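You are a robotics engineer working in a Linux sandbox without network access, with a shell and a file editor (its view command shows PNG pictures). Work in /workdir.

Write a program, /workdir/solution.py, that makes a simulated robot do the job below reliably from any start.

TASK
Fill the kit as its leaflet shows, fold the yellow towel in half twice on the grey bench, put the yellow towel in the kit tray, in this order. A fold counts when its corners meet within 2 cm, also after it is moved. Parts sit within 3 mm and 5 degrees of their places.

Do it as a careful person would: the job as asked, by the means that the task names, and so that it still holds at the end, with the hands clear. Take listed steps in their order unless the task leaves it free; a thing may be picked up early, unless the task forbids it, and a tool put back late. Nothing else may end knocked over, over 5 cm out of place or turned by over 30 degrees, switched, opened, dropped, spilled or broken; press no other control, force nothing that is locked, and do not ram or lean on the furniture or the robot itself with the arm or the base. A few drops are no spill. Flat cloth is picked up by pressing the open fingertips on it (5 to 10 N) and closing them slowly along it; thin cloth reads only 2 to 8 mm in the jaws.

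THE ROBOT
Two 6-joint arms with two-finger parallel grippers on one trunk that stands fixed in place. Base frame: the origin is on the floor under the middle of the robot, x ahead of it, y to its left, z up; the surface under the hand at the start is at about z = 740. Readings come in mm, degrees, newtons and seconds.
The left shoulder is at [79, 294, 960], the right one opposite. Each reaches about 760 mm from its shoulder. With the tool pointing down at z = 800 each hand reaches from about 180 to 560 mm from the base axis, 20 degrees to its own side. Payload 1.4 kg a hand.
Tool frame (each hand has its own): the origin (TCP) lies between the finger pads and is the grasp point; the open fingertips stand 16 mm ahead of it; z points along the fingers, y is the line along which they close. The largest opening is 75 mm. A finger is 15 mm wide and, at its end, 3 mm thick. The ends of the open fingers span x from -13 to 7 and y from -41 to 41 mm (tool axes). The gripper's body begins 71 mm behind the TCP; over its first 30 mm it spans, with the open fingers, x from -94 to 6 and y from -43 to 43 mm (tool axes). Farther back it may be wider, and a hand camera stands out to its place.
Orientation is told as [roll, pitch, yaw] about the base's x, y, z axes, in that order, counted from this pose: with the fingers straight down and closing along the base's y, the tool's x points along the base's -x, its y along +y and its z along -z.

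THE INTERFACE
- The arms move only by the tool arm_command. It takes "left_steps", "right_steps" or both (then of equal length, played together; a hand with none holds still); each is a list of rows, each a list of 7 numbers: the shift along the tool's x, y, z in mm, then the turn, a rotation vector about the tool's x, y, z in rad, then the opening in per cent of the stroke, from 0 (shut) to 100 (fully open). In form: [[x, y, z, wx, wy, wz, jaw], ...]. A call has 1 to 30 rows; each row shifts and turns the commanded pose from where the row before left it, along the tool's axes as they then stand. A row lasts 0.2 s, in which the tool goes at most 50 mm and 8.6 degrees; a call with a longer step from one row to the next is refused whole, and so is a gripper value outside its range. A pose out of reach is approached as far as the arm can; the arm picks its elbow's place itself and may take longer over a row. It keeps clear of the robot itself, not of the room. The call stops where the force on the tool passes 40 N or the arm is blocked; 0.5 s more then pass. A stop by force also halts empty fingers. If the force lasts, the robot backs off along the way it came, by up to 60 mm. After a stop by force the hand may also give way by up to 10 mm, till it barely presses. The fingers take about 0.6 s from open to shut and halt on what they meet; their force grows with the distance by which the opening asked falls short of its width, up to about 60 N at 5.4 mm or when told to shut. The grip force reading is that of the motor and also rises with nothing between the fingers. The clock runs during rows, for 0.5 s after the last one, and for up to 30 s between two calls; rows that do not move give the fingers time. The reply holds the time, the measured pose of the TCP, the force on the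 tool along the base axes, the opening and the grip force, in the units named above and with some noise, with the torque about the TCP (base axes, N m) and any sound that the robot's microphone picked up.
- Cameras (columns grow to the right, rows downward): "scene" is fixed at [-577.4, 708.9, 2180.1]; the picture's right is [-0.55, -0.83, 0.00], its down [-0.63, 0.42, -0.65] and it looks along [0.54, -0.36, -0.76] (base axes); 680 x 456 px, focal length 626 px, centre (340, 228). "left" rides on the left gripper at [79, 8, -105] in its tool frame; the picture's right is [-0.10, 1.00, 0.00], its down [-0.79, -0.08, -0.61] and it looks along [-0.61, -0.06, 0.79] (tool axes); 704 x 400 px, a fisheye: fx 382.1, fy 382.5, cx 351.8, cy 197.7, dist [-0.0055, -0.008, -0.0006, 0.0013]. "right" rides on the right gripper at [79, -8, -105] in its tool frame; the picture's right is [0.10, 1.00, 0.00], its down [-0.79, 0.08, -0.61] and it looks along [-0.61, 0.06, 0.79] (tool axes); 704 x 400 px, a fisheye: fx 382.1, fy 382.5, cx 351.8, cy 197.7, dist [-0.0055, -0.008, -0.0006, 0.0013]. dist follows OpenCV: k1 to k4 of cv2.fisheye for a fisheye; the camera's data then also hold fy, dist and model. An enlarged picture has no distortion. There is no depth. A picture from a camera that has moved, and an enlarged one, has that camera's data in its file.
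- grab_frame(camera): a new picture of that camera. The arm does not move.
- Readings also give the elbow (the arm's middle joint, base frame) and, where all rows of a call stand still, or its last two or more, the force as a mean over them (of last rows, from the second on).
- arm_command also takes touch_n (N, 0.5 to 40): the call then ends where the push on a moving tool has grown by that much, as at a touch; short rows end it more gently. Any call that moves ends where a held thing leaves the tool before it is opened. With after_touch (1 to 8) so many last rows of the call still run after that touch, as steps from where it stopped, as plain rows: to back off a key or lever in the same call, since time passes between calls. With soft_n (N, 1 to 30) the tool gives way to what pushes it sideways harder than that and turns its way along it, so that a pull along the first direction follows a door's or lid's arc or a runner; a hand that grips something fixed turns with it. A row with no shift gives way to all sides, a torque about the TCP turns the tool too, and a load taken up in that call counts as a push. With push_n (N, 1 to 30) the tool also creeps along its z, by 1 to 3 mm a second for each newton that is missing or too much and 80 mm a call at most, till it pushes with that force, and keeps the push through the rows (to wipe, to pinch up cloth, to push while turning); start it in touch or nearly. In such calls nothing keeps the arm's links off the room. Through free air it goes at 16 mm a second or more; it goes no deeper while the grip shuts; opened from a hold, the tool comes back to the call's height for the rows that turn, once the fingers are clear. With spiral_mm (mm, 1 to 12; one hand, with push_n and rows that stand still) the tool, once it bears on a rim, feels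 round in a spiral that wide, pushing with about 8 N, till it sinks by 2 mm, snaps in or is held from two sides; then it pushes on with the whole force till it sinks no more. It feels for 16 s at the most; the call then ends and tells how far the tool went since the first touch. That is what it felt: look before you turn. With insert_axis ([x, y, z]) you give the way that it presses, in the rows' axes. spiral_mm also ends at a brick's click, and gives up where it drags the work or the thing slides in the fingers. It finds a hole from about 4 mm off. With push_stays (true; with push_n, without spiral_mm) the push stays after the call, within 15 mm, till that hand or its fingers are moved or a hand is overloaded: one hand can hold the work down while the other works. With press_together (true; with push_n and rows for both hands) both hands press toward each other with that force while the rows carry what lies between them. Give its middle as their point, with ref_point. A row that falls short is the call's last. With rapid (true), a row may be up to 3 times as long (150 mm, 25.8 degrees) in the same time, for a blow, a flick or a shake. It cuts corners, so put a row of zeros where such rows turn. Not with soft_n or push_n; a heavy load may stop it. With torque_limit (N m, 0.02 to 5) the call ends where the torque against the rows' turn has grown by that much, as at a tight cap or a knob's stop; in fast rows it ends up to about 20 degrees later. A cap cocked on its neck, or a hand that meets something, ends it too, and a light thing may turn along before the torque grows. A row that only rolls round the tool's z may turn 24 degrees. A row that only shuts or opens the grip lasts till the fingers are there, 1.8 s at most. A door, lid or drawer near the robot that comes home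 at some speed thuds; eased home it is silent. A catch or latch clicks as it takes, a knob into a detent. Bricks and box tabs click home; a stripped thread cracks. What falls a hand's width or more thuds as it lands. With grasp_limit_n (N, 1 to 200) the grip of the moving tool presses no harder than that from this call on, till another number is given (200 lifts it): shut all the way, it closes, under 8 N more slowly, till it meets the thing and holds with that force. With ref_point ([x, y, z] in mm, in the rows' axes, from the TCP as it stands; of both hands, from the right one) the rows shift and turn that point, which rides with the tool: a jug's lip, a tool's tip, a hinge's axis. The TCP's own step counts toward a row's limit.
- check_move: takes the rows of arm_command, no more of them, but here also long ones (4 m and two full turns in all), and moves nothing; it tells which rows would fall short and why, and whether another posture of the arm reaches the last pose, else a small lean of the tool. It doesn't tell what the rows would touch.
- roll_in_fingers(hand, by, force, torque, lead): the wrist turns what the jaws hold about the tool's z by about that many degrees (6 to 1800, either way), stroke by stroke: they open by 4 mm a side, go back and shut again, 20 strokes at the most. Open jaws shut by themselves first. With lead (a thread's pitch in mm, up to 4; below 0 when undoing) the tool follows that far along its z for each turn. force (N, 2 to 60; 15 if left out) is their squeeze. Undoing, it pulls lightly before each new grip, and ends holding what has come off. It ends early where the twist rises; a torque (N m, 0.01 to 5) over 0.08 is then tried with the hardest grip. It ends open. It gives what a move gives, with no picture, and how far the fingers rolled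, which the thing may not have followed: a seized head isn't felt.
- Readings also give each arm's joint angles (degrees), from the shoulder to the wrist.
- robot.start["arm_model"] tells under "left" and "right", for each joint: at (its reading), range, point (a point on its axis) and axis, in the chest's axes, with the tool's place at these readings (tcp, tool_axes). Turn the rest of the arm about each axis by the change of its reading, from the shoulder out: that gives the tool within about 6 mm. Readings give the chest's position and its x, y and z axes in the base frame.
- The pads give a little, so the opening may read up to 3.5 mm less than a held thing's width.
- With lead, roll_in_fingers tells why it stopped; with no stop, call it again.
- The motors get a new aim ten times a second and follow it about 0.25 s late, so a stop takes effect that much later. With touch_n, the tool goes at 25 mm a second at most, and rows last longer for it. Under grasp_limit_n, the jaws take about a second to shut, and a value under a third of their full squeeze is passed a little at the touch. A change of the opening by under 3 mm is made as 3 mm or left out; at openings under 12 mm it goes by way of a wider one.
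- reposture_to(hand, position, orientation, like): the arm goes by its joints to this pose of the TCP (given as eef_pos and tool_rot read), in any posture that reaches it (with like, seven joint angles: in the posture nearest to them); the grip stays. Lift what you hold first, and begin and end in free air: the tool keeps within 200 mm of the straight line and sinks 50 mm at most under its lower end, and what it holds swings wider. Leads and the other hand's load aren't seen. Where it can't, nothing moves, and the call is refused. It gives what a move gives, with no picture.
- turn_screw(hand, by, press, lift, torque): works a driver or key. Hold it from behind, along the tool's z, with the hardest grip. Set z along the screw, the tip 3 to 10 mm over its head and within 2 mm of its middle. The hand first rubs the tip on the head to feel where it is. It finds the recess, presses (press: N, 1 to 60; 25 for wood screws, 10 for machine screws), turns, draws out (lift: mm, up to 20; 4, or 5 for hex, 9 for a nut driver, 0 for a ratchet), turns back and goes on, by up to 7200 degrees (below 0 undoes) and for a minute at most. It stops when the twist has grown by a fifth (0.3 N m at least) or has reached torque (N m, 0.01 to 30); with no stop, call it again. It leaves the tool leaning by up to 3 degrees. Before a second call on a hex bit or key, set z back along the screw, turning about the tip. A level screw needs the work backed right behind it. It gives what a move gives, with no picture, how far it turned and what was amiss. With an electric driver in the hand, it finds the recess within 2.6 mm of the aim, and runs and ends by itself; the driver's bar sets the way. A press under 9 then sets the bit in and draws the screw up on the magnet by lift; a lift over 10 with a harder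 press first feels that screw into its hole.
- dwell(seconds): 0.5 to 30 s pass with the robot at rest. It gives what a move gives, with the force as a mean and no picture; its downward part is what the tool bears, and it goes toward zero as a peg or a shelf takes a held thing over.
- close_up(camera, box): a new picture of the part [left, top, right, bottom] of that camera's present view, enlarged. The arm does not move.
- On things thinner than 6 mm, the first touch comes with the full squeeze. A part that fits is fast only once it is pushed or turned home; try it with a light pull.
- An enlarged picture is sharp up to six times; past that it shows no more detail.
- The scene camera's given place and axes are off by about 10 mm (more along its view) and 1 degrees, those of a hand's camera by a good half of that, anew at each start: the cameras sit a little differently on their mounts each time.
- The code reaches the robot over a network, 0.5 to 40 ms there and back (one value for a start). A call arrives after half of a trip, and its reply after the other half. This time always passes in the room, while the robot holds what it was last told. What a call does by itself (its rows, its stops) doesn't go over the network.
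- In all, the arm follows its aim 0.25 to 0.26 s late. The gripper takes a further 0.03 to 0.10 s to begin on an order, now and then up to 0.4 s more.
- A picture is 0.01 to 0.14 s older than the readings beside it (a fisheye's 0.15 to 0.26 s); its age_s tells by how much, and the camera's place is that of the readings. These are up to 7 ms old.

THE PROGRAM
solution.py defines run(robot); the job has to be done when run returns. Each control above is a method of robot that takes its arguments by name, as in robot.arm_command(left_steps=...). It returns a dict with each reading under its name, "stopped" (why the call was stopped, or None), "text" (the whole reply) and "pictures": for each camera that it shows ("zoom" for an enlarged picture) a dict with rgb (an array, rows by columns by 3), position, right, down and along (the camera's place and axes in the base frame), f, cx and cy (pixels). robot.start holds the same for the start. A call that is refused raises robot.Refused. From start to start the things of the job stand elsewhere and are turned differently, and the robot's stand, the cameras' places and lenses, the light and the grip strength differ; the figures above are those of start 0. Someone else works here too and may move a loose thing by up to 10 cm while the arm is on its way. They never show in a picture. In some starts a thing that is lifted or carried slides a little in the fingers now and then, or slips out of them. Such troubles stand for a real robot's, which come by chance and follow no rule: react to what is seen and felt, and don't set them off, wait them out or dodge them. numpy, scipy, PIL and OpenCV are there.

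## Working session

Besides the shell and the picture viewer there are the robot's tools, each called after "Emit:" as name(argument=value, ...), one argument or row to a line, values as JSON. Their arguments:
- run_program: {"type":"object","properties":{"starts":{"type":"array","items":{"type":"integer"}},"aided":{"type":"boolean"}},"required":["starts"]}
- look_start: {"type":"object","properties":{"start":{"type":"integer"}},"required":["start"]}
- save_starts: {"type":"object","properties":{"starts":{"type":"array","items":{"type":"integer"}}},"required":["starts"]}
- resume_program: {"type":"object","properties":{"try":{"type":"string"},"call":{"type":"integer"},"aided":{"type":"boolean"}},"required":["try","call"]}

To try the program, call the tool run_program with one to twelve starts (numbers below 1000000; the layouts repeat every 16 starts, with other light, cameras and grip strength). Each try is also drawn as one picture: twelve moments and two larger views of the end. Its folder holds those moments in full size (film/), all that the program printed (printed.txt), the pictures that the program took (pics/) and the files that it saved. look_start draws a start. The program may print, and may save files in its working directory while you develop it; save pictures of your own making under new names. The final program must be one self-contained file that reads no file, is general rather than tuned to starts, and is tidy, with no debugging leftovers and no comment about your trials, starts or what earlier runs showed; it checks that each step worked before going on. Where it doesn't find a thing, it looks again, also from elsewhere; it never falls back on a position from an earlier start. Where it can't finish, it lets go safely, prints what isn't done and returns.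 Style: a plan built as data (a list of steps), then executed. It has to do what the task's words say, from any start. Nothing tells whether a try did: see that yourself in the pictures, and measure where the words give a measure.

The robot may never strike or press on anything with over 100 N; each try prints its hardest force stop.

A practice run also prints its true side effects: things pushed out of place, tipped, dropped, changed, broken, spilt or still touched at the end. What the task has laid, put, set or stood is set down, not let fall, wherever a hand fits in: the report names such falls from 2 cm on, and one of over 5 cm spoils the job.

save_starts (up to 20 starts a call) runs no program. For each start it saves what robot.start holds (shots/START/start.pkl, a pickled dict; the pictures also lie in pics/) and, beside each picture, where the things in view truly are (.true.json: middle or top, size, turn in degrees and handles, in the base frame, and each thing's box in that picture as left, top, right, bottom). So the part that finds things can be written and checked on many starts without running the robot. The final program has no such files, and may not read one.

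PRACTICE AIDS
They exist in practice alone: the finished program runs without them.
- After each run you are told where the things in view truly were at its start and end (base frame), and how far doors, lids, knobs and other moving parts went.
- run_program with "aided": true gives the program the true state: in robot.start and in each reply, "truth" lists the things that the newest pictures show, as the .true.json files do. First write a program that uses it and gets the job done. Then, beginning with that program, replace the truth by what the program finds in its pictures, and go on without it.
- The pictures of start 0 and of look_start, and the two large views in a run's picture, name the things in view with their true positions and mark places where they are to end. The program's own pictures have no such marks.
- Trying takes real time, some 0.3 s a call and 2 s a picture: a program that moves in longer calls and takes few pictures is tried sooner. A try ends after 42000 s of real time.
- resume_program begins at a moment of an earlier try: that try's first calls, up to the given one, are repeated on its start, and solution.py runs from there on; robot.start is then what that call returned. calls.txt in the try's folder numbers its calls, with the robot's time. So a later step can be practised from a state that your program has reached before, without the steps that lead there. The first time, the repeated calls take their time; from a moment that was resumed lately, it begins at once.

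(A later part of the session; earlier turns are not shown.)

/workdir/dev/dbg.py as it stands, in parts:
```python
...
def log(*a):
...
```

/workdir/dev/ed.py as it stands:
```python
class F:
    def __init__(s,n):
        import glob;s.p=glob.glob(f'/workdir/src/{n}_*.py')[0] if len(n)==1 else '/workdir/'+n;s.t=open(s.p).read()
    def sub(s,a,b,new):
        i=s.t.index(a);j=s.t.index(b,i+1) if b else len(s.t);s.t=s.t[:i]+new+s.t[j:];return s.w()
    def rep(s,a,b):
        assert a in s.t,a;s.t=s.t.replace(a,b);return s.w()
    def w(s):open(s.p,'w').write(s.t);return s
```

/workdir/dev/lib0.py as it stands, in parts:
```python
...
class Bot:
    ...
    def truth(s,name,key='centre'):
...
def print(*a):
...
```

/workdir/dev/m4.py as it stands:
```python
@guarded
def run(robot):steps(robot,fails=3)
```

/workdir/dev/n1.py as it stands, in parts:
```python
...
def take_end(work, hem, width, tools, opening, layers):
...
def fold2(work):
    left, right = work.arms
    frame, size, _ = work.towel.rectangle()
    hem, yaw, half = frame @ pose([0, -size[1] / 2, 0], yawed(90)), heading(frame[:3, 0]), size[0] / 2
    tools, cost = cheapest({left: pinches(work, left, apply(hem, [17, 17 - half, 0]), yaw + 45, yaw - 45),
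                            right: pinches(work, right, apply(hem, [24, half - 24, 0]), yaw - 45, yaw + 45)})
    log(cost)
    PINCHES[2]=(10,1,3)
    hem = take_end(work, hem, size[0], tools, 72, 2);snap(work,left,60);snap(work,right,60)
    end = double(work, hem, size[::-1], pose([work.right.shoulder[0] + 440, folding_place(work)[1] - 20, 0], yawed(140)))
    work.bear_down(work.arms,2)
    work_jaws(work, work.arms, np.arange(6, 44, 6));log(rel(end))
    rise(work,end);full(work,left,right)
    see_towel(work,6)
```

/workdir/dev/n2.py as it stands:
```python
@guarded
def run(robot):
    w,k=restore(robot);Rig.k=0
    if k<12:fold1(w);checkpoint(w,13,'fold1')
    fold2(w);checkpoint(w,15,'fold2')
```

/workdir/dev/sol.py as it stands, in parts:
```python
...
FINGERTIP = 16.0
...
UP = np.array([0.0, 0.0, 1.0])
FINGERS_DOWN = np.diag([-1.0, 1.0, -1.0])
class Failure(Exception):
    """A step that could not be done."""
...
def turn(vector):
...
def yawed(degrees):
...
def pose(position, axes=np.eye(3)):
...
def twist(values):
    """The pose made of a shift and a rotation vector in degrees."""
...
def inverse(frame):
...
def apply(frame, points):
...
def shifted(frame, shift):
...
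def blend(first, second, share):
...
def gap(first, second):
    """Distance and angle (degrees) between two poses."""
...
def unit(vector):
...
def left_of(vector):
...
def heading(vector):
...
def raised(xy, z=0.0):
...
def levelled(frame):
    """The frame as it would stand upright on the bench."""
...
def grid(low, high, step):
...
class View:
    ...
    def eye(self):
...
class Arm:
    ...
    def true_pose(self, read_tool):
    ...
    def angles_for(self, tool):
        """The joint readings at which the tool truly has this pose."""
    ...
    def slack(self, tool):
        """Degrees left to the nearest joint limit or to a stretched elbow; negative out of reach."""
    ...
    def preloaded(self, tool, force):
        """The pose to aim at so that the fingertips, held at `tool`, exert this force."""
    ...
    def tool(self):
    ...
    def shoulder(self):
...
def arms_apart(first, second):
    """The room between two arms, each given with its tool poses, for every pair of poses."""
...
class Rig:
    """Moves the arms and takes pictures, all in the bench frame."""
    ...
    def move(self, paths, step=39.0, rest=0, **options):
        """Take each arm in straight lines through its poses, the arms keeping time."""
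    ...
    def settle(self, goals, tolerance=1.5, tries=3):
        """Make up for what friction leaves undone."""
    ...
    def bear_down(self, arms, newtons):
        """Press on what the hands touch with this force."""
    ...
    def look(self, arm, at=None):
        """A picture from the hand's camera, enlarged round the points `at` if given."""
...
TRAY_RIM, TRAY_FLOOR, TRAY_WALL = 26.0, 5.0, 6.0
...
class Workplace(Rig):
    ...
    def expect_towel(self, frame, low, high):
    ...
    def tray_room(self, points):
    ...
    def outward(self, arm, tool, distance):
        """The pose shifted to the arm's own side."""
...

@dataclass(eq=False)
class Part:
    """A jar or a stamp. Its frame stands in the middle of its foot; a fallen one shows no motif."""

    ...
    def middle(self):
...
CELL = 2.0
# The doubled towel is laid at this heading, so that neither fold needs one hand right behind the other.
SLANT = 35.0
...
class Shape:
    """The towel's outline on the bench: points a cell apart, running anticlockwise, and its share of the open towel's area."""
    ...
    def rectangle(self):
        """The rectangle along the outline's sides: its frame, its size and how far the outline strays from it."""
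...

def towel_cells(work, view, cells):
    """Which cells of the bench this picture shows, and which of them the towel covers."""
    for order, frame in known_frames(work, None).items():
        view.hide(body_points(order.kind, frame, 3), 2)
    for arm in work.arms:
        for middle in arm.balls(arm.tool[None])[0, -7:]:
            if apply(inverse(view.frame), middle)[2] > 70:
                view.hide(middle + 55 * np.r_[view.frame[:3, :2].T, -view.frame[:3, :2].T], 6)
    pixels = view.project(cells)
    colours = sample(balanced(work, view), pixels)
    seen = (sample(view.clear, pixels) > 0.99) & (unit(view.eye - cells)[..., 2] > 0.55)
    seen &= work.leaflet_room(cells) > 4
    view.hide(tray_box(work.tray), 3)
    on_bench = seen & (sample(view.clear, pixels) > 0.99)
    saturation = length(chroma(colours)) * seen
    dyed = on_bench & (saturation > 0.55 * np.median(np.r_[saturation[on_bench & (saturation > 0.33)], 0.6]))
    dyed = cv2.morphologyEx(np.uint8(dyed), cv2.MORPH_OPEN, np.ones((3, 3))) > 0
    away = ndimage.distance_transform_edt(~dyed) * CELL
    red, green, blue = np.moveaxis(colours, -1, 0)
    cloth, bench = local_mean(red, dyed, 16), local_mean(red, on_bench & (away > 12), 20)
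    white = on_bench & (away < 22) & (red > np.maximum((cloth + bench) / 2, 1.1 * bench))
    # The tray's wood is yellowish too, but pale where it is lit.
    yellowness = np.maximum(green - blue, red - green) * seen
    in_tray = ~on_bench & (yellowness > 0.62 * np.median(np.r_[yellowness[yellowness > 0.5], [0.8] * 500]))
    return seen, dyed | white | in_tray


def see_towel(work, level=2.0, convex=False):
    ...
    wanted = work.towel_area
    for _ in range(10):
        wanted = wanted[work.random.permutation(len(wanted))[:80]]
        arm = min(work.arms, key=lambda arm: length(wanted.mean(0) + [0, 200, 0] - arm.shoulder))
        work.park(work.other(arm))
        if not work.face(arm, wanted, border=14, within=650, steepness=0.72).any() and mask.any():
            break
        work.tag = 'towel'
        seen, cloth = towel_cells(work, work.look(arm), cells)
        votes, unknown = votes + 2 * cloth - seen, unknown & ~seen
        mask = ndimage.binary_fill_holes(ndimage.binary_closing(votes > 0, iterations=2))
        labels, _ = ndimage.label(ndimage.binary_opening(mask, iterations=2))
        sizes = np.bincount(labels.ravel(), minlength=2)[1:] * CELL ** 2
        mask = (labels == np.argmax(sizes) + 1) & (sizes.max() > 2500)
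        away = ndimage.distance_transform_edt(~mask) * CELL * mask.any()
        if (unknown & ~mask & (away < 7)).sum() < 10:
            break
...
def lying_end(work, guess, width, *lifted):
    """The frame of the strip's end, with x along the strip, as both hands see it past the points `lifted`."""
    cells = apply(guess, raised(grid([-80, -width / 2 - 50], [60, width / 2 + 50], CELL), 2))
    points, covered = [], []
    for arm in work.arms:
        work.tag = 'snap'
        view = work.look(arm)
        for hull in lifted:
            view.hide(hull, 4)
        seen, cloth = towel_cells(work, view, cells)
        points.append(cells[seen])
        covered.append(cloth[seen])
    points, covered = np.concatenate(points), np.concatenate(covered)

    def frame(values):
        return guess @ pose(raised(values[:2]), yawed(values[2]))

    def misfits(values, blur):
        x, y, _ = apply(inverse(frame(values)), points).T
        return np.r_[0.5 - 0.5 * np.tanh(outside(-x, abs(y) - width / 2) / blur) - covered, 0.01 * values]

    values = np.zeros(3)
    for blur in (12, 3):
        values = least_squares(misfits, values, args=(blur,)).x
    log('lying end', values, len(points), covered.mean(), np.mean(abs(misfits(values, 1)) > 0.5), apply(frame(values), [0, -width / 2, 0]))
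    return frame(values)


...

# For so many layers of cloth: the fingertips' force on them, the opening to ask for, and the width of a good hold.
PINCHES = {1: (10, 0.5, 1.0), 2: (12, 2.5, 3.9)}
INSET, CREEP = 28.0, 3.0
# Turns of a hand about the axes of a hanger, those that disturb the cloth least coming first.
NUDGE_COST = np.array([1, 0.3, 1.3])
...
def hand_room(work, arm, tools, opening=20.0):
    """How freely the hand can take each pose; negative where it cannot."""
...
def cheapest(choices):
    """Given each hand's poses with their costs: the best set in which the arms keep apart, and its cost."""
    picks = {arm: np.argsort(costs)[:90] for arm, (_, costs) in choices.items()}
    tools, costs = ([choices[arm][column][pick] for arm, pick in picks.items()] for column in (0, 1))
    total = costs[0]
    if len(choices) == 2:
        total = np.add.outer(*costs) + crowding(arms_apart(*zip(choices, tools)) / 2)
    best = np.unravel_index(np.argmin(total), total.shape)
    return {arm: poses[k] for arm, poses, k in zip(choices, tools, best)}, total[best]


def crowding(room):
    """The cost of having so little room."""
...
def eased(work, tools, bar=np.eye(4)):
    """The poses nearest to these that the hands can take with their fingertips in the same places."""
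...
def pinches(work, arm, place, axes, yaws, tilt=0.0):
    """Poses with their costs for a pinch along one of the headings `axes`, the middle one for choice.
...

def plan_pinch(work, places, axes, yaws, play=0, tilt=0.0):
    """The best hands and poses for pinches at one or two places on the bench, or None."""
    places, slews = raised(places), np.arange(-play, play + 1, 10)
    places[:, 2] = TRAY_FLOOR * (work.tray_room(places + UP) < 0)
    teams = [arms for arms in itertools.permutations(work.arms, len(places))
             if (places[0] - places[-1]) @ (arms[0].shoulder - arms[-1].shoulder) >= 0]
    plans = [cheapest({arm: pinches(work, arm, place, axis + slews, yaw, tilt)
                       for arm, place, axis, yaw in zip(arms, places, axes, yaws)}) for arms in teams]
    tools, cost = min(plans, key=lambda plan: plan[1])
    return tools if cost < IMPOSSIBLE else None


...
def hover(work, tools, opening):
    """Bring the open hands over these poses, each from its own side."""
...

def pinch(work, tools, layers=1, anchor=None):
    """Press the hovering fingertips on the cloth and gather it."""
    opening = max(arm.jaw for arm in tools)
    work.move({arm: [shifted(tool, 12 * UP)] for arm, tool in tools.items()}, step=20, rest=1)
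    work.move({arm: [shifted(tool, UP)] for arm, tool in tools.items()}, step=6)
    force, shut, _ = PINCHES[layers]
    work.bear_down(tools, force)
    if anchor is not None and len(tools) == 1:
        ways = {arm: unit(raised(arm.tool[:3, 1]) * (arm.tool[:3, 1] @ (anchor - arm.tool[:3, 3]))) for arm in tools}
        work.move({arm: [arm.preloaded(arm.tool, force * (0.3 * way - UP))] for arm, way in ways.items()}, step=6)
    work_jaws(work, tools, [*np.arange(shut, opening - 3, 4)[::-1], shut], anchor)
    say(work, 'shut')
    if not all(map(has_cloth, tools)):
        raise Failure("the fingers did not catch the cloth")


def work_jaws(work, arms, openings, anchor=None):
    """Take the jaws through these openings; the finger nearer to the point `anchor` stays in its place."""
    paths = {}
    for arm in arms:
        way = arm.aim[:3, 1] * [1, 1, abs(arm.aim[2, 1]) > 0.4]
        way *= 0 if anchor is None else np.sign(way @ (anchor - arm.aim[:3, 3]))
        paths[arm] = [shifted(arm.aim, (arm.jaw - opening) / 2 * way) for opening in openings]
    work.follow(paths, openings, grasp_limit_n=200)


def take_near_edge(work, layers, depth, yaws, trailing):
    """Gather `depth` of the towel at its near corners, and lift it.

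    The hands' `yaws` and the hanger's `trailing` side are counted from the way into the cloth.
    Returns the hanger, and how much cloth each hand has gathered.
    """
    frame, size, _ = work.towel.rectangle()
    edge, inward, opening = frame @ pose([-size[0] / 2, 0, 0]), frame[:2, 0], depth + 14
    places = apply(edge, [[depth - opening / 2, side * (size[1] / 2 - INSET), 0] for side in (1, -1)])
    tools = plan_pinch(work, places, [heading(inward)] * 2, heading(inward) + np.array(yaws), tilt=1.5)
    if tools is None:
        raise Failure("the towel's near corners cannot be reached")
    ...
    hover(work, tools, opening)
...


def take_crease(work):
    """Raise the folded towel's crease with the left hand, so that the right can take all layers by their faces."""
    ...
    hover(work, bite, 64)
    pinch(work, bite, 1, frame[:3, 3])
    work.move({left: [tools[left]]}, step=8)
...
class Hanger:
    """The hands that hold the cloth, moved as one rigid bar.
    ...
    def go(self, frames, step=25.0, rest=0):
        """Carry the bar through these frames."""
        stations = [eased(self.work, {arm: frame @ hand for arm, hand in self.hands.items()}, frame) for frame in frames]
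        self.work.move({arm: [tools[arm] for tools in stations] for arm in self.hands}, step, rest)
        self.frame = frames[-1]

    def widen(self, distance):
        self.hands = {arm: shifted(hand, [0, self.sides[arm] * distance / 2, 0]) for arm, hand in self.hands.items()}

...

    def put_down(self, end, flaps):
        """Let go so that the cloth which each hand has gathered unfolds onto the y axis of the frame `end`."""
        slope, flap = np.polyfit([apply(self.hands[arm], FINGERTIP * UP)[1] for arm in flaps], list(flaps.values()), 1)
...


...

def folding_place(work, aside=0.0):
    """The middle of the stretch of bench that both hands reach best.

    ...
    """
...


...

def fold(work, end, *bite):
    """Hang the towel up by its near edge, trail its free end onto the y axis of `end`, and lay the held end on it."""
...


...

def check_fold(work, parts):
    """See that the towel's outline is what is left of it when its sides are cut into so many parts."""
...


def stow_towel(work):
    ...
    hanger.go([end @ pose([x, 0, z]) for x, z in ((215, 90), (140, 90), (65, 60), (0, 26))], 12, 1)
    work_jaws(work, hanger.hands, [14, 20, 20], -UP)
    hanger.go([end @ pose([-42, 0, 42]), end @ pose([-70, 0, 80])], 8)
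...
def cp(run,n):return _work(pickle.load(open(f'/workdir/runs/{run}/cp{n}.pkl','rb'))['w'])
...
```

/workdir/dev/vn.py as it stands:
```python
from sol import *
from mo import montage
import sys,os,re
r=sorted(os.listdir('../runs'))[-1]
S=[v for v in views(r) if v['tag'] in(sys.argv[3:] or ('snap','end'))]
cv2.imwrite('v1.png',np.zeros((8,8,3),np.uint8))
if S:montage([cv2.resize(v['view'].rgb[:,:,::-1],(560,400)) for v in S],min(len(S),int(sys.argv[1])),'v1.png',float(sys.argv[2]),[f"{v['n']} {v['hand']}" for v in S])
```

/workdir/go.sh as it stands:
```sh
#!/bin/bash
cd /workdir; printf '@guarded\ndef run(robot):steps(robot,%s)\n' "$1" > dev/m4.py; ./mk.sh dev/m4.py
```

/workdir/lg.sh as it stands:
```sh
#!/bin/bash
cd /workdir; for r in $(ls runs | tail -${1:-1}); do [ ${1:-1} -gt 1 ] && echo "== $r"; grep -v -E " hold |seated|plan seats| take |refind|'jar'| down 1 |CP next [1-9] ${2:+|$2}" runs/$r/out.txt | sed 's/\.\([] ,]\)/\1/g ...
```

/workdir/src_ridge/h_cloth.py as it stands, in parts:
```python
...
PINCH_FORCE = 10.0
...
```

```bash
cd /workdir && ./lg.sh 1 "left the tool" 260 && cat runs/095_start0/out.txt | grep -v "left the tool" | cut -c1-220 && ls runs/095_start0 && df -h /workdir | tail -1 && nproc && free -g | head -2
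```

```text
375: 84.19
375: edge ['left', -45, 34, 'right', 45, 34]
380: lying end [0.6 -1.8 -1.2] 5341 0.33 0.01 [78.1 -147.5 0]
380: [[339,-66,3],[339,-71,1],[2,-78,1],[11,-75,4]]
389: shut 3.1, 0 2.5, 2 [[75,183,3],[80,182,1],[72,-136,1],[62,-129,2]]
389: [[21, -59, -0], [17, 63, 2]] [[330,-68,3],[330,-73,1],[11,-71,1],[18,-61,2]]
393: hung 2.8, 338 2.5, 337 [190,13,25] [[-25,37,2],[-29,7,311],[-20,10,317]] SPREAD 318
393: [[11,-85,27],[-32,-71,25],[-10,-66,342],[-4,-59,336]]
394: REACH ['right hand n: row 10 row 10: the arm would meet the other arm; short by 10.0 mm and 0.0 degrees'] [[28, -53, 97, 11, 16, 27], [-37, -47, 79, 38, 23, 54]] [[8.2]]
394: over 2.8, 265 2.5, 262 [[108,78,1],[115,63,6],[42,122,269],[32,119,263]]
396: lying end [-7.2 8.8 -15.3] 8548 0.34 0.03 [118.8 62.7 0]
396: [[19,-77,1],[2,-74,6],[93,-48,269],[96,-38,263]]
404: [[-113, -71, 66], [-21, 34, 18]] [[-20,-91,1],[-32,-84,3],[-121,-65,65],[-114,-60,64]]
406: REACH ['left hand o: row 13 row 13: joint 4 at its end 1 is at the shoulder; short by 5.0 mm and 1.0 degrees']
407: [[-24,-81,1],[-34,-71,1],[-45,-136,1],[-28,-141,11]]
408: REACH ['left hand o: row 3 row 3: joint 4 at its end 1 is at the shoulder; short by 5.0 mm and 1.0 degrees']
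408: [[-24,-81,1],[-34,-71,1],[-45,-136,1],[-28,-141,11]]
413: RESYNC 31.90, 5.32
418: shape 0.17 [83 55] 14 [203 91] 18 [21, 20, 10, 5] [[136,45,1],[133,31,1],[193,59,1],[187,76,11]]
419: CP next 15 fold2 t 924.7 255
419: real time 256
346: edge ['left', 0, 12, 'right', 0, 18]
352: lying end [-0.9 -0.8 -0.2] 17243 0.44 0.00 [133.1 234.9 0.]
352: [[2,-164,6],[318,-162,10],[316,170,1],[-1,166,3]]
356: shut 2.6, 2 2.3, 2 [[130,199,1],[-180,235,10],[-179,-101,1],[130,-62,1]]
356: [[15.5, -115. , 1.7], [18.1, 111.8, 2.5]] [[3,-130,1],[313,-164,10],[310,172,1],[1,131,1]]
358: hung 2.6, 319 2.2, 324 [[196,143,323],[143,182,27],[139,-148,31],[195,-100,330]]
358: [[-21,-123,323],[32,-162,27],[36,168,31],[-20,120,330]]
359: over 2.6, 28 2.2, 31 [[45,141,13],[85,184,1],[78,-149,1],[46,-101,16]]
361: lying end [7. 2. -0.6] 5096 0.71 0.01 [85.2 184.2 0.]
361: [[40,-123,13],[0,-166,1],[4,167,1],[36,119,16]]
367: [[14.7, -133.3, 5.3], [20.2, 110.5, 3.5]] [[2,-169,2],[0,-170,1],[4,167,1],[5,128,3]]
369: [[16.3, -131.7, 3.4], [18.8, 131.3, 5.6]] [[2,-169,2],[0,-170,1],[1,161,1],[5,152,4]]
370: [[12,-174,3],[7,-174,1],[3,164,1],[6,154,4]]
374: shape 0.51 [-1. 21.] 0 [155. 336.] 3 [3, 4, 4, 3] [[73,192,3],[78,192,1],[79,-146,1],[76,-136,4]]
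375: CP next 13 fold1 t 807.2 95
375: bite 34.01 ['right', 90, 26] [[-2,75,3],[-2,80,1],[336,80,1],[326,77,4]]
383: shut 53.8, 201 2.8, 4 [[48,206,5],[71,200,1],[73,-137,1],[70,-127,4]]
383: [18.7 -39.6 4.1] [[-17,50,5],[-10,73,1],[327,74,1],[317,71,4]]
384: [10. 10. 10. 10.] [[54.1 53.3 37.5 71.8]] [[-13,33,1],[-6,85,1],[327,74,1],[317,71,4]]
388: [[22,27,2],[16,83,1],[327,74,1],[317,71,4]]
391: [31.5 54.4 16.2] [[25,52,2],[36,98,1],[327,74,1],[317,71,4]]
392: clamped 0.0, 5 2.6, 21 [[48,163,3],[95,157,1],[73,-137,1],[70,-127,4]]
393: [23.1 54. 5.1] [[26,50,3],[33,97,1],[327,74,1],[317,71,4]]
395: hung 0.0, 339 2.6, 341 [[-51,269,299],[-87,233,188],[-16,164,1],[18,158,12]]
395: [[-74,-76,299],[-38,-112,188],[31,-41,1],[37,-7,12]]
398: over 0.0, 28 2.6, 34 [[-71,31,35],[-44,23,18],[-18,107,1],[23,84,1]]
400: lying end [7.4 -16.3 -65.6] 4236 0.14 0.03 [-23. 158.2 0.]
400: [[96,19,35],[75,37,18],[17,-29,1],[-11,9,1]]
401: [[23.3, 53.9, 10.5], [16.7, -41.1, 19.8]] [[67,-78,12],[61,-45,11],[0,-77,1],[-25,-38,1]]
403: [[69,-79,8],[62,-46,7],[0,-77,1],[-25,-38,1]]
404: [[69,-79,8],[62,-46,7],[0,-77,1],[-25,-38,1]]
407: REACH ['right hand n: row 1 row 1: the arm would meet the other arm; short by 10.0 mm and 0.0 degrees'] [[26., -12., 10., 100., -22., -49.], [-55., -46., 70., 31., -21., -13.]] [[-52.4]]
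408: [[75,-83,9],[64,-53,7],[6,-92,1],[-21,-57,1]]
410: RESYNC 17.70, 2.57
413: shape 0.24 [-53. 79.] 20 [124. 219.] 21 [29, 20, 7, 17] [[-82,103,29],[-61,88,18],[-34,171,1],[3,147,1]]
414: CP next 15 fold2 t 888.8 244
414: real time 244
calls.txt
cp375.pkl
cp414.pkl
film
film.png
out.txt
pics
printed.txt
solution.py
views.pkl
/dev/vda        252G  3.7G   78G   5% /
2
               total        used        free      shared  buff/cache   available
Mem:               3           0           3           0           0           3
```

```bash
cd /workdir/dev && cat > fake.py <<'E'
# offline kinematic stand-in: exec after sol.py
class Fake:
    class Refused(Exception):pass
    def __init__(s,w):s.w=w;s.tr=[];s.quiet=False
    def arm_command(s,**k):
        w=s.w;r={'stopped':None,'text':''};P={}
        n=max(len(k.get(a.hand+'_steps',[])) for a in w.arms)
        for a in w.arms:
            t=a.read_tool;L=[]
            for row in k.get(a.hand+'_steps',[[0]*6+[a.jaw/.75]]*n):
                t=t@pose(row[:3],turn(np.array(row[3:6])));L.append(t)
            P[a]=a.true_pose(np.array(L))
            r[a.hand+'_eef_pos']=t[:3,3];r[a.hand+'_tool_rot']=Rotation.from_matrix(t[:3,:3]@FINGERS_DOWN).as_euler('xyz',degrees=True);r[a.hand+'_width']=max(row[6]*.75,4)
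        ap=np.diag(arms_apart(*P.items())).min()
        s.tr.append(P)
        if not s.quiet:print(n,'apart %.0f'%ap,*[f"| {apply(P[a][-1],16*UP).round().astype(int)} j{np.degrees(a.angles_for(P[a][-1])[3:]).round().astype(int)} sl {a.slack(P[a]).min():.0f} rm {hand_room(w,a,P[a]).min():.0f}" for a in w.arms])
        return r
def say(w,t,*a):print('--',t)
def rel(*a):return ''
def snap(*a):pass
def full(*a):pass
def C():return np.zeros(0)
SETTLE=[]
def lying_end(w,g,*a):return g
def see_towel(*a,**k):pass
def rect(w,c,yaw,size):
    cells=grid([-400,-500],[500,800],CELL);l=apply(inverse(pose(raised(c),yawed(yaw))),raised(cells))
    w.towel=Shape((abs(l[...,:2])<np.array(size)/2).all(-1),cells[0,0],False)
E
cat > ex.py <<'E'
import sys
exec(open('/workdir/dev/sol.py').read())
for f in sys.argv[1:-1]:exec(open(f).read())
exec(open('/workdir/dev/fake.py').read())
exec(open(sys.argv[-1]).read())
E
python3 - <<'E'
from ed import F
F('h').rep("crowding(arms_apart(*zip(choices, tools)) / 2)","crowding(arms_apart(*zip(choices, tools)) / 3 - 4)")
F('dev/n1.py').rep("folding_place(work)[1] - 20, 0], yawed(140)","folding_place(work)[1] - 10, 0], yawed(155)")
E
cd .. && ./mk.sh dev/n1.py dev/n2.py && cd dev && cat > t1.py <<'E'
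w=cp('095_start0',375);w.robot=Fake(w);print(w.right.shoulder,folding_place(w),w.tray[:3,3],w.leaflet[0][:3,3],w.leaflet[1])
fold2(w)
E
time python3 ex.py n1.py t1.py
```

```text
[-384.7 -295.9  218.9] [ 0. 50.] [   4.8 -299.8    0. ] [253.1  39.7   0. ] 216.0
98.40119991254734
edge [('left', -45, 36), ('right', 45, 36)]
17 apart 282 | [61 -6 84] j[ 27  -9 -11] sl 27 rm 10 | [-257 -568  207] j[88 -3 -2] sl 13 rm 10
23 apart 197 | [61 -6 84] j[ 27  -9 -11] sl 58 rm 10 | [ -55 -242   86] j[22 26 39] sl 12 rm 10
8 apart 22 | [  62 -128   56] j[38 -2 -2] sl 25 rm 10 | [ -53 -122   59] j[ 5 13 16] sl 36 rm 10

4 apart 26 | [  61 -127   10] j[31 -2 -2] sl 27 rm 10 | [ -58 -124   13] j[-6 13 16] sl 36 rm 2
2 apart 26 | [  61 -127   -1] j[29 -2 -2] sl 29 rm 5 | [ -58 -124    2] j[-9 13 16] sl 35 rm 2
17 apart 27 | [ 18 -77 -75] j[37 -2 -3] sl 29 rm -68 | [-107 -152  -33] j[-1 12 17] sl 34 rm -27
18 apart 43 | [ 18 -77 -75] j[37 -2 -3] sl 31 rm -68 | [-107 -152  -33] j[-1 12 17] sl 34 rm -27
-- shut
[array([ 70., -19., -75.]), array([ -6., 106., -33.])] 
15 apart 25 | [ -9 -23 259] j[-20 -20   7] sl 32 rm -41 | [-138 -100  255] j[ 82 -50  -6] sl 19 rm -10
18 apart 36 | [120 100 327] j[-6 46 18] sl 42 rm 10 | [134 -45 325] j[39  8 91] sl 27 rm 10
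-- hung

29 apart 25 | [-19  87  28] j[35 22 51] sl 13 rm 10 | [ -7 -62  28] j[58 25 82] sl 23 rm 10
-- over

6 apart 32 | [ 2 92  6] j[40 18 49] sl 61 rm 10 | [ 13 -62   6] j[68 27 84] sl 32 rm 10
3 apart 34 | [ 4 85 18] j[41 18 49] sl 61 rm 10 | [ 15 -58  12] j[70 27 83] sl 32 rm 10
4 apart 35 | [ 0 90 10] j[39 18 49] sl 62 rm 10 | [ 15 -62   9] j[69 27 84] sl 32 rm 10
2 apart 29 | [ 1 87 11] j[40 18 49] sl 62 rm 10 | [ 15 -57  13] j[70 27 83] sl 32 rm 10
3 apart 28 | [-3 89 -2] j[38 18 49] sl 63 rm 5 | [ 14 -58   3] j[68 27 83] sl 33 rm 9
[array([ 73., -20.,  -2.]), array([ -4., 107.,   3.])] 
4 apart 31 | [ -7  96 -13] j[38 18 49] sl 63 rm -6 | [  6 -63  -9] j[69 26 84] sl 33 rm -3
7 apart 32 | [ -7  96 -13] j[38 18 49] sl 63 rm -6 | [  6 -63  -9] j[69 26 84] sl 33 rm -3

6 apart 31 | [-2 98 51] j[49 18 49] sl 53 rm 10 | [  6 -62  55] j[79 26 85] sl 22 rm 10

3 apart 73 | [ -1 161 101] j[52 16 41] sl 50 rm 10 | [   9 -123  108] j[89 25 93] sl 13 rm 10
real	0m1.237s
user	0m1.140s
sys	0m0.132s
```

```bash
cd /workdir/dev && python3 - <<'E'
from ed import F
F('dev/fake.py').rep("t=a.read_tool;L=[]","t=a.read_tool;c=s.c.setdefault(a,s.c0[a]);L=[]").rep("t=t@pose(row[:3],turn(np.array(row[3:6])));L.append(t)","s.c[a]=c=c@pose(row[:3],turn(np.array(row[3:6])));t=c if apply(a.true_pose(c),16*UP)[2]>-4 else t;L.append(t)").rep("s.quiet=False","s.quiet=False;s.c={};s.c0={a:a.command for a in w.arms}")
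E
cat > t1.py <<'E'
w=cp('095_start0',375);left,right=w.arms
for X,Y in((290,0),(290,-60),(260,0),(320,0)):
  for axis in (-30,-20,-10,0,10,20):
    crease=pose([right.shoulder[0]+X+80,4+Y,0],yawed(axis))@pose([-80,0,0])
    tools, cost = cheapest({left: pinches(w, left, apply(crease, [42, 50, 45]), axis, (axis - 90, axis + 90), 2),
                            right: pinches(w, right, apply(crease, [42, -2, 33]), axis, axis - 90, 50)})
    print(X,Y,axis,round(cost),arms_apart(*[(a,t[None]) for a,t in tools.items()]).round(),*[np.degrees(a.angles_for(t)[3:]).round() for a,t in tools.items()],(inverse(crease)@tools[right])[:3,2].round(1),(inverse(crease)@tools[left])[:3,2].round(1))
E
python3 ex.py n1.py t1.py
```

```text
290 0 -30 1259 [[38.]] [63. -2. 85.] [ -28.  -39. -147.] [ 0.7  0.5 -0.6] [ 0.  0. -1.]
290 0 -20 1198 [[32.]] [60. -1. 96.] [ -41.  -27. -135.] [ 0.7  0.5 -0.6] [ 0. -0. -1.]
290 0 -10 1145 [[29.]] [ 58.  -1. 108.] [ -48.  -14. -124.] [ 0.7  0.5 -0.6] [ 0. -0. -1.]
290 0 0 99 [[29.]] [ 53. -10. -54.] [ -48.   -5. -116.] [ 0.7  0.5 -0.6] [ 0.  -0.2 -1. ]
290 0 10 65 [[30.]] [ 44. -12. -43.] [ -39.   -8. -110.] [ 0.7  0.3 -0.6] [ 0.  -0.3 -1. ]
290 0 20 50 [[27.]] [ 37. -11. -32.] [ -31.  -17. -107.] [ 0.8  0.  -0.6] [ 0.  -0.4 -0.9]
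290 -60 -30 1227 [[34.]] [68. -2. 92.] [ -42.  -33. -141.] [ 0.7  0.5 -0.6] [ 0.  0. -1.]
290 -60 -20 1168 [[30.]] [ 65.  -1. 103.] [ -53.  -21. -129.] [ 0.7  0.5 -0.6] [ 0. -0. -1.]
290 -60 -10 1114 [[26.]] [ 64.  -8. -58.] [ -58.   -6. -118.] [ 0.7  0.5 -0.6] [ 0.  -0.2 -1. ]
290 -60 0 73 [[29.]] [ 55. -11. -48.] [ -50.   -5. -112.] [ 0.7  0.4 -0.6] [ 0.  -0.3 -1. ]
290 -60 10 55 [[28.]] [ 44. -13. -37.] [ -37.  -18. -110.] [ 0.8  0.1 -0.6] [ 0.  -0.4 -0.9]
290 -60 20 47 [[27.]] [ 42.  -9. -26.] [ -39.  -10. -100.] [ 0.8  0.  -0.6] [ 0.  -0.4 -0.9]
260 0 -30 1276 [[14.]] [58. -5. 86.] [126. -39. 146.] [ 0.7 -0.5 -0.6] [ 0.  -0.1 -1. ]
260 0 -20 1217 [[33.]] [57. -1. 99.] [ -42.  -31. -138.] [ 0.7  0.5 -0.6] [ 0. -0. -1.]
260 0 -10 1160 [[30.]] [ 55.  -1. 110.] [ -52.  -18. -127.] [ 0.7  0.5 -0.6] [ 0. -0. -1.]
260 0 0 1105 [[26.]] [ 53.  -7. -50.] [ -55.   -4. -117.] [ 0.7  0.5 -0.6] [ 0.  -0.2 -1. ]
260 0 10 67 [[29.]] [ 44. -10. -40.] [ -48.   -3. -110.] [ 0.7  0.4 -0.6] [ 0.  -0.3 -1. ]
260 0 20 50 [[27.]] [ 34. -10. -29.] [ -33.  -20. -110.] [ 0.8  0.  -0.6] [ 0.  -0.4 -0.9]
320 0 -30 1239 [[36.]] [67. -2. 84.] [ -28.  -36. -143.] [ 0.7  0.5 -0.6] [ 0.  0. -1.]
320 0 -20 1182 [[31.]] [64. -1. 95.] [ -39.  -24. -132.] [ 0.7  0.5 -0.6] [ 0. -0. -1.]
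320 0 -10 1132 [[29.]] [ 62.  -1. 106.] [ -45.  -11. -122.] [ 0.7  0.5 -0.6] [ 0. -0. -1.]
320 0 0 91 [[26.]] [ 57. -10. -56.] [ -41.   -6. -115.] [ 0.7  0.4 -0.6] [ 0.  -0.2 -1. ]
320 0 10 61 [[26.]] [ 48. -13. -46.] [ -30.  -14. -111.] [ 0.8  0.2 -0.6] [ 0.  -0.3 -1. ]
320 0 20 50 [[27.]] [ 41. -12. -34.] [ -28.  -15. -104.] [ 0.8  0.  -0.6] [ 0.  -0.4 -0.9]
```

```bash
cd /workdir/dev && python3 - <<'E'
from ed import F
h=F('h')
h.sub("# For so many layers of cloth","# Turns of a hand","PINCH_FORCE, PINCH_SHUT = 10.0, 0.6\n")
h.sub("def pinch(work, tools, layers","def work_jaws",'''def pinch(work, tools, anchor=None):
    """Press the hovering fingertips on the cloth and gather it."""
    opening = max(arm.jaw for arm in tools)
    work.move({arm: [shifted(tool, 12 * UP)] for arm, tool in tools.items()}, step=20, rest=1)
    work.move({arm: [shifted(tool, UP)] for arm, tool in tools.items()}, step=6)
    work.bear_down(tools, PINCH_FORCE)
    if anchor is not None and len(tools) == 1:
        ways = {arm: unit(raised(arm.tool[:3, 1]) * (arm.tool[:3, 1] @ (anchor - arm.tool[:3, 3]))) for arm in tools}
        work.move({arm: [arm.preloaded(arm.tool, PINCH_FORCE * (0.3 * way - UP))] for arm, way in ways.items()}, step=6)
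    work_jaws(work, tools, [*np.arange(PINCH_SHUT, opening - 3, 4)[::-1], PINCH_SHUT], anchor)
    say(work, 'shut')
    if not all(map(has_cloth, tools)):
        raise Failure("the fingers did not catch the cloth")


''')
h.sub("def take_near_edge","def take_crease",'''def unpinch(work, middle):
    """Stroke out what each hand has gathered, away from the point `middle`, while the other hand holds the cloth down."""
    for arm in work.arms:
        work.move({each: [each.preloaded(each.tool, (-3 if each is arm else -PINCH_FORCE) * UP)] for each in work.arms}, 6, 1)
        work_jaws(work, [arm], np.arange(6, 55, 4), middle)
        say(work, 'unpinched')


def rise(work, arms):
    """Take the hands up from the cloth, and apart."""
    work.move({arm: [shifted(arm.tool, 60 * UP)] for arm in arms}, step=12, rest=1)
    say(work, 'risen')
    above = eased(work, {arm: work.outward(arm, shifted(arm.tool, 50 * UP), 60 * (len(arms) - 1)) for arm in arms})
    work.move({arm: [tool] for arm, tool in above.items()})


''')
h.rep("pinch(work, bite, 1, frame[:3, 3])","pinch(work, bite, frame[:3, 3])")
h.rep('''        self.work.move({arm: [tools[arm] for tools in stations] for arm in self.hands}, step, rest)
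        self.frame = frames[-1]
''','''        self.work.move({arm: [tools[arm] for tools in stations] for arm in self.hands}, step, rest)
        self.frame = frames[-1]
        if max(gap(arm.tool, tool)[0] for arm, tool in stations[-1].items()) > 35:
            raise Failure("the hands did not get where they were sent")
''')
h.sub("\n    def put_down","\n\ndef pat","")
g=F('g')
g.rep("def towel_cells(work, view, cells):","def towel_cells(work, view, cells, steepness):").rep("[..., 2] > 0.55)","[..., 2] > steepness)").rep("towel_cells(work, work.look(arm), cells)","towel_cells(work, work.look(arm), cells, 0.55)")
g.sub("def lying_end","        points.append",'''def lying_end(work, guess, width):
    """The frame of the strip's end, with x along the strip, as both hands see it."""
    cells = apply(guess, raised(grid([-70, -width / 2 - 45], [50, width / 2 + 45], CELL), 2))
    points, covered = [], []
    for arm in work.arms:
        work.tag = 'snap'
        seen, cloth = towel_cells(work, work.look(arm), cells, 0.35)
''')
g.sub("# The doubled towel is laid","\n\n@dataclass","# The folded towel is left at this heading, at which the right hand can get under its crease.\nSLANT = 13.0\n")
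i=F('i')
i.sub("def fold(work, end","def check_fold",'''def take_end(work, hem, width, tools, opening, anchored):
    """Pinch the cloth at both corners of the end `hem`, whose x points into the cloth; returns the end as it is seen."""
    if tools is None:
        raise Failure("the towel's corners cannot be reached")
    log('edge', [(a.hand, round(heading(-t[:3, 0])), round(-t[2, 0] * 57)) for a, t in tools.items()])
    hover(work, tools, opening)
    seen = lying_end(work, hem, width)
    log(rel(seen))
    pinch(work, {arm: seen @ inverse(hem) @ tool for arm, tool in tools.items()}, seen[:3, 3] if anchored else None)
    log(tips(work, seen), rel(seen))
    return seen


def double(work, hem, size, end):
    """Hang the cloth up by its pinched end, trail its free end onto the y axis of `end`, and bring the pinched end onto it."""
    hanger = Hanger(work, work.arms, heading(hem[:3, 0]))
    grip = inverse(hem) @ hanger.frame
    hang, bar = size[0] - grip[0, 3], end @ grip @ pose([-grip[0, 3], 0, 0])
    hanger.go([hanger.frame @ twist([x, 0, z, 0, tilt, 0]) for x, z, tilt in ((8, 35, 20), (40, 115, 40), (70, 255, 45))])
    hanger.go([blend(hanger.frame, bar @ twist([-105, 0, hang + 25, 0, 60, 0]), k / 5) for k in range(1, 6)], rest=5)
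    say(work, 'hung')
    log(rel(levelled(hanger.frame)))
    stations = ((-97, hang + 11, 60), (15, hang - 24, 60), (75, hang - 52, 60), (135, hang - 132, 60), (110, 100, 40),
                (90, 55, 20), (75, 20, 0))
    hanger.go([bar @ twist([x, 0, z, 0, tilt, 0]) for x, z, tilt in stations], 20, 2)
    say(work, 'over')
    if not hanger.loaded:
        raise Failure("the towel slipped from the fingers")
    end = lying_end(work, end, size[1])
    log(rel(end))
    hanger.widen(2)
    hanger.go([shifted(end @ grip, z * UP) for z in (16, 11)], 8, 1)
    work.settle({arm: arm.aim for arm in work.arms})
    work.move({arm: [shifted(arm.aim, -7 * UP)] for arm in work.arms}, step=3)
    log(tips(work, end), rel(end))
    work.expect_towel(end, [-30, -size[1] / 2 - 30], [200, size[1] / 2 + 30])
    return end


def fold_once(work):
    """Fold the towel's far edge onto its near edge; the crease ends up toward the robot."""
    frame, size, _ = work.towel.rectangle()
    hem, yaw = frame @ pose([size[0] / 2, 0, 0], yawed(180)), heading(frame[:3, 0])
    places = apply(hem, [[13, side * (size[1] / 2 - 37), 0] for side in (-1, 1)])
    hem = take_end(work, hem, size[1], plan_pinch(work, places, [yaw + 90] * 2, [yaw] * 2), 50, True)
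    end = double(work, hem, size, pose(ahead(work, 450, 120), yawed(180)))
    unpinch(work, end[:3, 3])
    rise(work, work.arms)


def fold_again(work):
    """Fold the doubled towel's right end onto its left end; a pinch across each corner catches both layers."""
    frame, size, _ = work.towel.rectangle()
    hem, yaws = frame @ pose([0, -size[1] / 2, 0], yawed(90)), heading(frame[:3, 0]) + np.array([-45, 38])
    places = apply(hem, [[17, 17 - size[0] / 2, 0], [24, size[0] / 2 - 22, 0]])
    hem = take_end(work, hem, size[0], plan_pinch(work, places, yaws + 90, yaws, team=work.arms), 72, False)
    double(work, hem, size[::-1], pose(ahead(work, 425, 30), yawed(180 + SLANT)))
    work.bear_down(work.arms, 2)
    work_jaws(work, work.arms, np.arange(6, 44, 6))
    rise(work, work.arms)


''')
i.rep("def folding_place",'''def ahead(work, x, y):
    """The place on the bench that lies so far ahead and to the left of the point between the shoulders."""
    return raised((work.left.shoulder + work.right.shoulder)[:2] / 2 + [x, y])


def folding_place''')
i.rep("work_jaws(work, hanger.hands, [14, 20, 20], -UP)","work_jaws(work, hanger.hands, [14, 20, 20], hanger.frame[:3, 3] - 100 * UP)")
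h.sub("def plan_pinch","    plans = [",'''def plan_pinch(work, places, axes, yaws, play=0, team=None):
    """The best hands and poses for pinches at one or two places on the bench, or None."""
    places, slews = raised(places), np.arange(-play, play + 1, 10)
    places[:, 2] = TRAY_FLOOR * (work.tray_room(places + UP) < 0)
    teams = [team] if team else [arms for arms in itertools.permutations(work.arms, len(places))
                                 if (places[0] - places[-1]) @ (arms[0].shoulder - arms[-1].shoulder) >= 0]
''').rep("axis + slews, yaw, tilt)","axis + slews, yaw)")
open('dbg.py','a').write('''
def rel(f):return str(apply(inverse(f),apply(Rig.T0,Rig.truth['yellow towel']['own_corners'])).round().astype(int).tolist()).replace(', ',',') if 'yellow towel' in Rig.truth else ''
def tips(w,f):return [apply(inverse(f)@a.tool,16*UP).round() for a in w.arms]
''')
open('fake.py','a').write("def tips(*a):return ''\n")
E
cd .. && ./go.sh 'fails=1,first=13,last=15' && cd dev && cat > t1.py <<'E'
for run,n in (('095_start0',375),):
  w=cp(run,n);w.robot=Fake(w)
  fold_again(w)
E
time python3 ex.py t1.py | grep -v '^ *$'; ls ../runs/092_start7/cp* ../runs/092_start1/cp* | head -30 | tr '\n' ' '
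```

```text
edge [('left', -45, 38), ('right', 38, 34)]
17 apart 280 | [57 -8 84] j[ 21  -9 -11] sl 26 rm 10 | [-261 -566  205] j[88 -3 -2] sl 14 rm 10
22 apart 188 | [57 -8 84] j[ 21  -9 -11] sl 63 rm 10 | [ -58 -242   86] j[21 19 30] sl 14 rm 10
8 apart 11 | [  58 -130   57] j[30 -2 -2] sl 33 rm 10 | [ -55 -121   59] j[8 7 9] sl 36 rm 10
4 apart 14 | [  57 -129   11] j[24 -2 -2] sl 35 rm 10 | [ -60 -123   13] j[-3  7  9] sl 37 rm 10
2 apart 14 | [  57 -129    0] j[22 -2 -2] sl 36 rm 5 | [ -60 -123    2] j[-6  7  9] sl 37 rm 8
18 apart 14 | [  57 -129    0] j[22 -2 -2] sl 36 rm 5 | [ -67 -127   -3] j[-5  7  9] sl 36 rm 3
19 apart 15 | [  57 -129    0] j[22 -2 -2] sl 36 rm 5 | [ -67 -127   -3] j[-5  7  9] sl 36 rm 3
-- shut
16 apart 4 | [ 58 -58 261] j[-12 -35  22] sl 36 rm 5 | [-67 -56 254] j[ 86 -23  -1] sl 16 rm 3
25 apart 29 | [129 111 342] j[-49  70  25] sl 18 rm 10 | [156  -9 340] j[ 66   9 109] sl 9 rm 7
-- hung
30 apart -2 | [-61  72  53] j[ 40  60 110] sl 4 rm 2 | [-35 -51  54] j[ 83  23 109] sl 7 rm 5
5 apart 29 | [-45  74  19] j[ 37  48 101] sl 11 rm 5 | [-21 -47  19] j[ 95  34 111] sl 6 rm 4
-- over
14 apart 18 | [ 8 89  9] j[58 17 78] sl 19 rm 8 | [ 32 -36   6] j[ 76  29 109] sl 8 rm 6
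3 apart 25 | [ 8 85 12] j[58 17 79] sl 39 rm 10 | [ 36 -37  12] j[ 77  29 109] sl 9 rm 7
2 apart 25 | [ 7 90 10] j[57 17 78] sl 40 rm 10 | [ 35 -33  15] j[ 76  29 109] sl 9 rm 7
3 apart 26 | [ 7 86 10] j[58 17 79] sl 39 rm 10 | [ 35 -38   9] j[ 76  29 109] sl 9 rm 7
3 apart 28 | [ 6 87  1] j[56 17 79] sl 39 rm 8 | [ 34 -38  -1] j[ 75  29 109] sl 9 rm 4
4 apart 26 | [ 3 88 -3] j[56 17 79] sl 39 rm 5 | [ 34 -38  -1] j[ 75  29 109] sl 9 rm 4
7 apart 26 | [ 3 88 -3] j[56 17 79] sl 39 rm 5 | [ 34 -38  -1] j[ 75  29 109] sl 9 rm 4
7 apart 26 | [ 5 87 62] j[66 17 79] sl 35 rm 10 | [ 36 -38  64] j[ 85  29 110] sl 8 rm 6
-- risen
3 apart 62 | [  2 149 113] j[69 16 71] sl 33 rm 10 | [  34 -100  115] j[ 86  29 108] sl 9 rm 7
../runs/092_start1/cp126.pkl ../runs/092_start1/cp206.pkl ../runs/092_start1/cp209.pkl ../runs/092_start1/cp222.pkl ../runs/092_start1/cp239.pkl ../runs/092_start1/cp263.pkl ../runs/092_start1/cp281.pkl ../runs/092_start1/cp301.pkl ../runs/092_start1/cp323.pkl ../runs/092_start1/cp330.pkl ../runs/092_start1/cp341.pkl ../runs/092_start1/cp348.pkl ../runs/092_start1/cp369.pkl ../runs/092_start1/cp375.pkl ../runs/092_start1/cp394.pkl ../runs/092_start1/cp417.pkl ../runs/092_start1/cp443.pkl ../runs/092_start1/cp464.pkl ../runs/092_start1/cp483.pkl ../runs/092_start1/cp502.pkl ../runs/092_start1/cp522.pkl ../runs/092_start1/cp536.pkl ../runs/092_start1/cp59.pkl ../runs/092_start1/cp63.pkl ../runs/092_start1/cp68.pkl ../runs/092_start7/cp12.pkl ../runs/092_start7/cp179.pkl ../runs/092_start7/cp184.pkl ../runs/092_start7/cp198.pkl ../runs/092_start7/cp21.pkl 
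real	0m4.664s
user	0m4.309s
sys	0m0.518s
```

```bash
cd /workdir/dev && cat > t1.py <<'E'
def f2(work,yaws,pl,e):
    frame, size, _ = work.towel.rectangle()
    hem, yaws = frame @ pose([0, -size[1] / 2, 0], yawed(90)), heading(frame[:3, 0]) + np.array(yaws)
    places = apply(hem, [[17, 17 - size[0] / 2, 0], [pl[0], size[0] / 2 - pl[1], 0]])
    work.robot.quiet=True
    hem = take_end(work, hem, size[0], plan_pinch(work, places, yaws + 90, yaws, team=work.arms), 72, False)
    work.robot.quiet=False
    double(work, hem, size[::-1], pose(ahead(work, 425, 30), yawed(e)))
say=lambda *a:0
for yaws,pl,e in (([-45,38],(24,22),193),([-45,-70],(20,37),193),([-45,-70],(20,37),205)):
  w=cp('095_start0',375);w.robot=Fake(w);rect(w,ahead(w,372,140),0,[157,334])
  print(yaws,e);f2(w,yaws,pl,e)
E
time python3 ex.py t1.py | grep -v '^ *$' | grep -v '^[1-3] ap'
```

```text
[-45, 38] 193
edge [('left', -45, 15), ('right', 38, 36)]
14 apart 26 | [ 43  66 260] j[ 57 -50 -14] sl 20 rm 4 | [-79  67 253] j[ 77 -16 -11] sl 25 rm 3
27 apart 26 | [128 112 338] j[34 50 66] sl 38 rm 10 | [156  -5 337] j[ 67  13 110] sl 8 rm 6
30 apart 24 | [-46  73  19] j[35 32 98] sl 8 rm 6 | [-20 -45  18] j[ 81  35 111] sl 6 rm 4
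10 apart 20 | [ 6 90  7] j[53 18 87] sl 21 rm 10 | [ 34 -34   6] j[ 79  32 111] sl 7 rm 5
[-45, -70] 193Traceback (most recent call last):
  File "/workdir/dev/ex.py", line 5, in <module>
    exec(open(sys.argv[-1]).read())
    ~~~~^^^^^^^^^^^^^^^^^^^^^^^^^^^
  File "<string>", line 12, in <module>
  File "<string>", line 6, in f2
  File "<string>", line 2076, in take_end
Failure: the towel's corners cannot be reached

real	0m3.357s
user	0m3.025s
sys	0m0.535s
```

```bash
cd /workdir && ./go.sh 'fails=1,first=11'
```

```text
(no output)
```

Emit:
resume_program(
  try="092_start0",
  call=346,
  aided=true,
)

```text
start 0: the program ran to its end; ended at 817 s after 33 calls; force stops 0; side effects: none; picture: runs/099_start0/film.png
truly, at the start (base frame, mm): red plum stamp middle [372.0, -189.0, 760.0], turned 6.0 degrees; blue wave stamp middle [398.0, -303.0, 760.0], turned 167.0 degrees; green pine stamp middle [606.0, -168.0, 760.0], turned 37.0 degrees; purple iris stamp middle [316.0, -292.0, 760.0], turned 147.0 degrees; red ink jar middle [464.0, -340.0, 760.0], turned 137.0 degrees; blue ink jar middle [444.0, -231.0, 760.0], turned 59.0 degrees; green ink jar middle [509.0, -223.0, 760.0], turned 87.0 degrees; yellow towel middle [476.0, 320.0, 761.0], its own corners [[503.0, 335.0, 741.0], [512.0, 238.0, 748.0], [498.0, 262.0, 789.0], [377.0, 364.0, 741.0]], 28% lying open; grey bench top [585.0, 180.0, 740.0], turned 90.0 degrees; kit tray top [499.0, -5.0, 745.0], turned 90.0 degrees; kit tray middle [445.0, -5.0, 753.0], turned -90.0 degrees
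truly, at the end (base frame, mm): red plum stamp middle [316.0, -224.0, 765.0], turned -91.0 degrees; blue wave stamp middle [315.0, -276.0, 765.0], turned -91.0 degrees; green pine stamp middle [314.0, -328.0, 765.0], turned -91.0 degrees; purple iris stamp middle [312.0, -380.0, 765.0], turned -91.0 degrees; red ink jar middle [367.0, -239.0, 765.0], turned -121.0 degrees; blue ink jar middle [366.0, -303.0, 765.0], turned 56.0 degrees; green ink jar middle [363.0, -367.0, 765.0], turned 115.0 degrees; yellow towel middle [433.0, 124.0, 743.0], its own corners [[499.0, 290.0, 743.0], [503.0, 295.0, 741.0], [516.0, -42.0, 741.0], [511.0, -22.0, 743.0]], 52% lying open; grey bench top [585.0, 180.0, 740.0], turned 90.0 degrees; kit tray top [504.0, -306.0, 745.0], turned 89.0 degrees; kit tray middle [450.0, -305.0, 753.0], turned -91.0 degrees
```

```bash
cd /workdir && ./lg.sh 1 "left the tool" 200; cd dev; python3 vs.py 1 3 1; python3 vn.py 4 0.6
```

```text
346: edge ['left', 0, 12, 'right', 0, 18]
352: lying end [-1 -0 -0.3] 22124 0.35 0.00 [133.6 234.1 0]
352: [[3,-165,6],[319,-162,10],[315,170,1],[-2,165,3]]
356: shut 2.3, 2 2.5, 3 [[130,196,1],[-180,235,10],[-179,-101,1],[130,-58,1]]
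356: [[16, -113, 2], [18, 108, 3]] [[3,-128,1],[314,-164,10],[309,172,1],[1,126,1]]
358: hung 2.3, 317 2.4, 322 [[189,245,320],[131,289,28],[132,-41,30],[190,16,325]]
358: [[-20,-119,320],[39,-163,28],[35,167,30],[-23,110,325]]
359: over 2.3, 19 2.4, 23 [[3,245,3],[59,295,1],[69,-38,1],[1,12,4]]
361: lying end [-4.8 -4.8 1.5] 14704 0.48 0.02 [63.9 295.4 0]
361: [[62,-117,3],[5,-166,1],[3,167,1],[70,116,4]]
366: [[17, -113, 5], [19, 110, 6]] [[3,-125,2],[1,-166,1],[3,168,1],[4,125,2]]
368: unpinched 53.6, 5 2.4, 3 [[59,294,2],[63,300,1],[70,-39,1],[67,4,2]]
370: unpinched 53.6, 3 54.5, 6 [[60,294,2],[63,300,1],[70,-37,1],[67,-14,3]]
371: risen 53.8, 62 54.4, 69 [[54,295,3],[58,300,1],[71,-37,1],[66,-17,3]]
373: CP next 12 fold_once t 801.0 137
378: shape 0.51 [-12 127] 2 [155 334] 4 [2, 3, 2, 2] [[54,295,3],[58,300,1],[71,-37,1],[66,-17,3]]
378: FAIL check the first fold the towel's corners do not meet
379: CP next 10 check_fold t 816.5 149
379: real time 149
```

```bash
cd /workdir && tail -12 runs/099_start0/calls.txt | cut -c1-200; cd dev; python3 - <<'E'
from ed import F
h=F('h')
h.sub("def unpinch","def rise",'''def unpinch(work, middle):
    """Stroke out what each hand has gathered with its outer finger, while the other hand holds the cloth down."""
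    for arm in work.arms:
        other, tip = work.other(arm), pose(apply(arm.tool, FINGERTIP * UP))
        dip = turn(np.radians(3) * raised(left_of(unit(tip[:2, 3] - middle[:2]))))
        work.move({arm: [arm.preloaded(tip @ pose([0, 0, 0], dip) @ inverse(tip) @ arm.tool, -4 * UP)],
                   other: [other.preloaded(other.tool, -PINCH_FORCE * UP)]}, step=6, rest=1)
        log('roll', [round(57.3 * a.tool[2, 1], 1) for a in work.arms])
        work_jaws(work, [arm], np.arange(6, 55, 4), middle)
        log('roll', [round(57.3 * a.tool[2, 1], 1) for a in work.arms], tips(work, np.eye(4)))
        say(work, 'unpinched')


''')
F('i').rep("work.towel.rectangle()[1][::-1]","work.towel.rectangle()[1]").rep("excess = size - work.towel_size / parts","excess = size - (work.towel_size / parts)[::1 if parts[1] == 1 else -1]").rep("abs(size - work.towel_size / 2).max() > 18","abs(size - work.towel_size.mean() / 2).max() > 22")
F('j').rep("((1, 2),)","((2, 1),)")
E
cd ..; ./go.sh 'fails=1,first=11'
```

```text
368 791.5 s arm_command
369 793.5 s arm_command
370 796.6 s arm_command
371 798.9 s arm_command
372 800.0 s arm_command
373 801.0 s dwell
374 806.3 s arm_command
375 811.1 s arm_command
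376 811.1 s grab_frame
377 815.4 s arm_command
378 815.4 s grab_frame
379 816.5 s dwell
```

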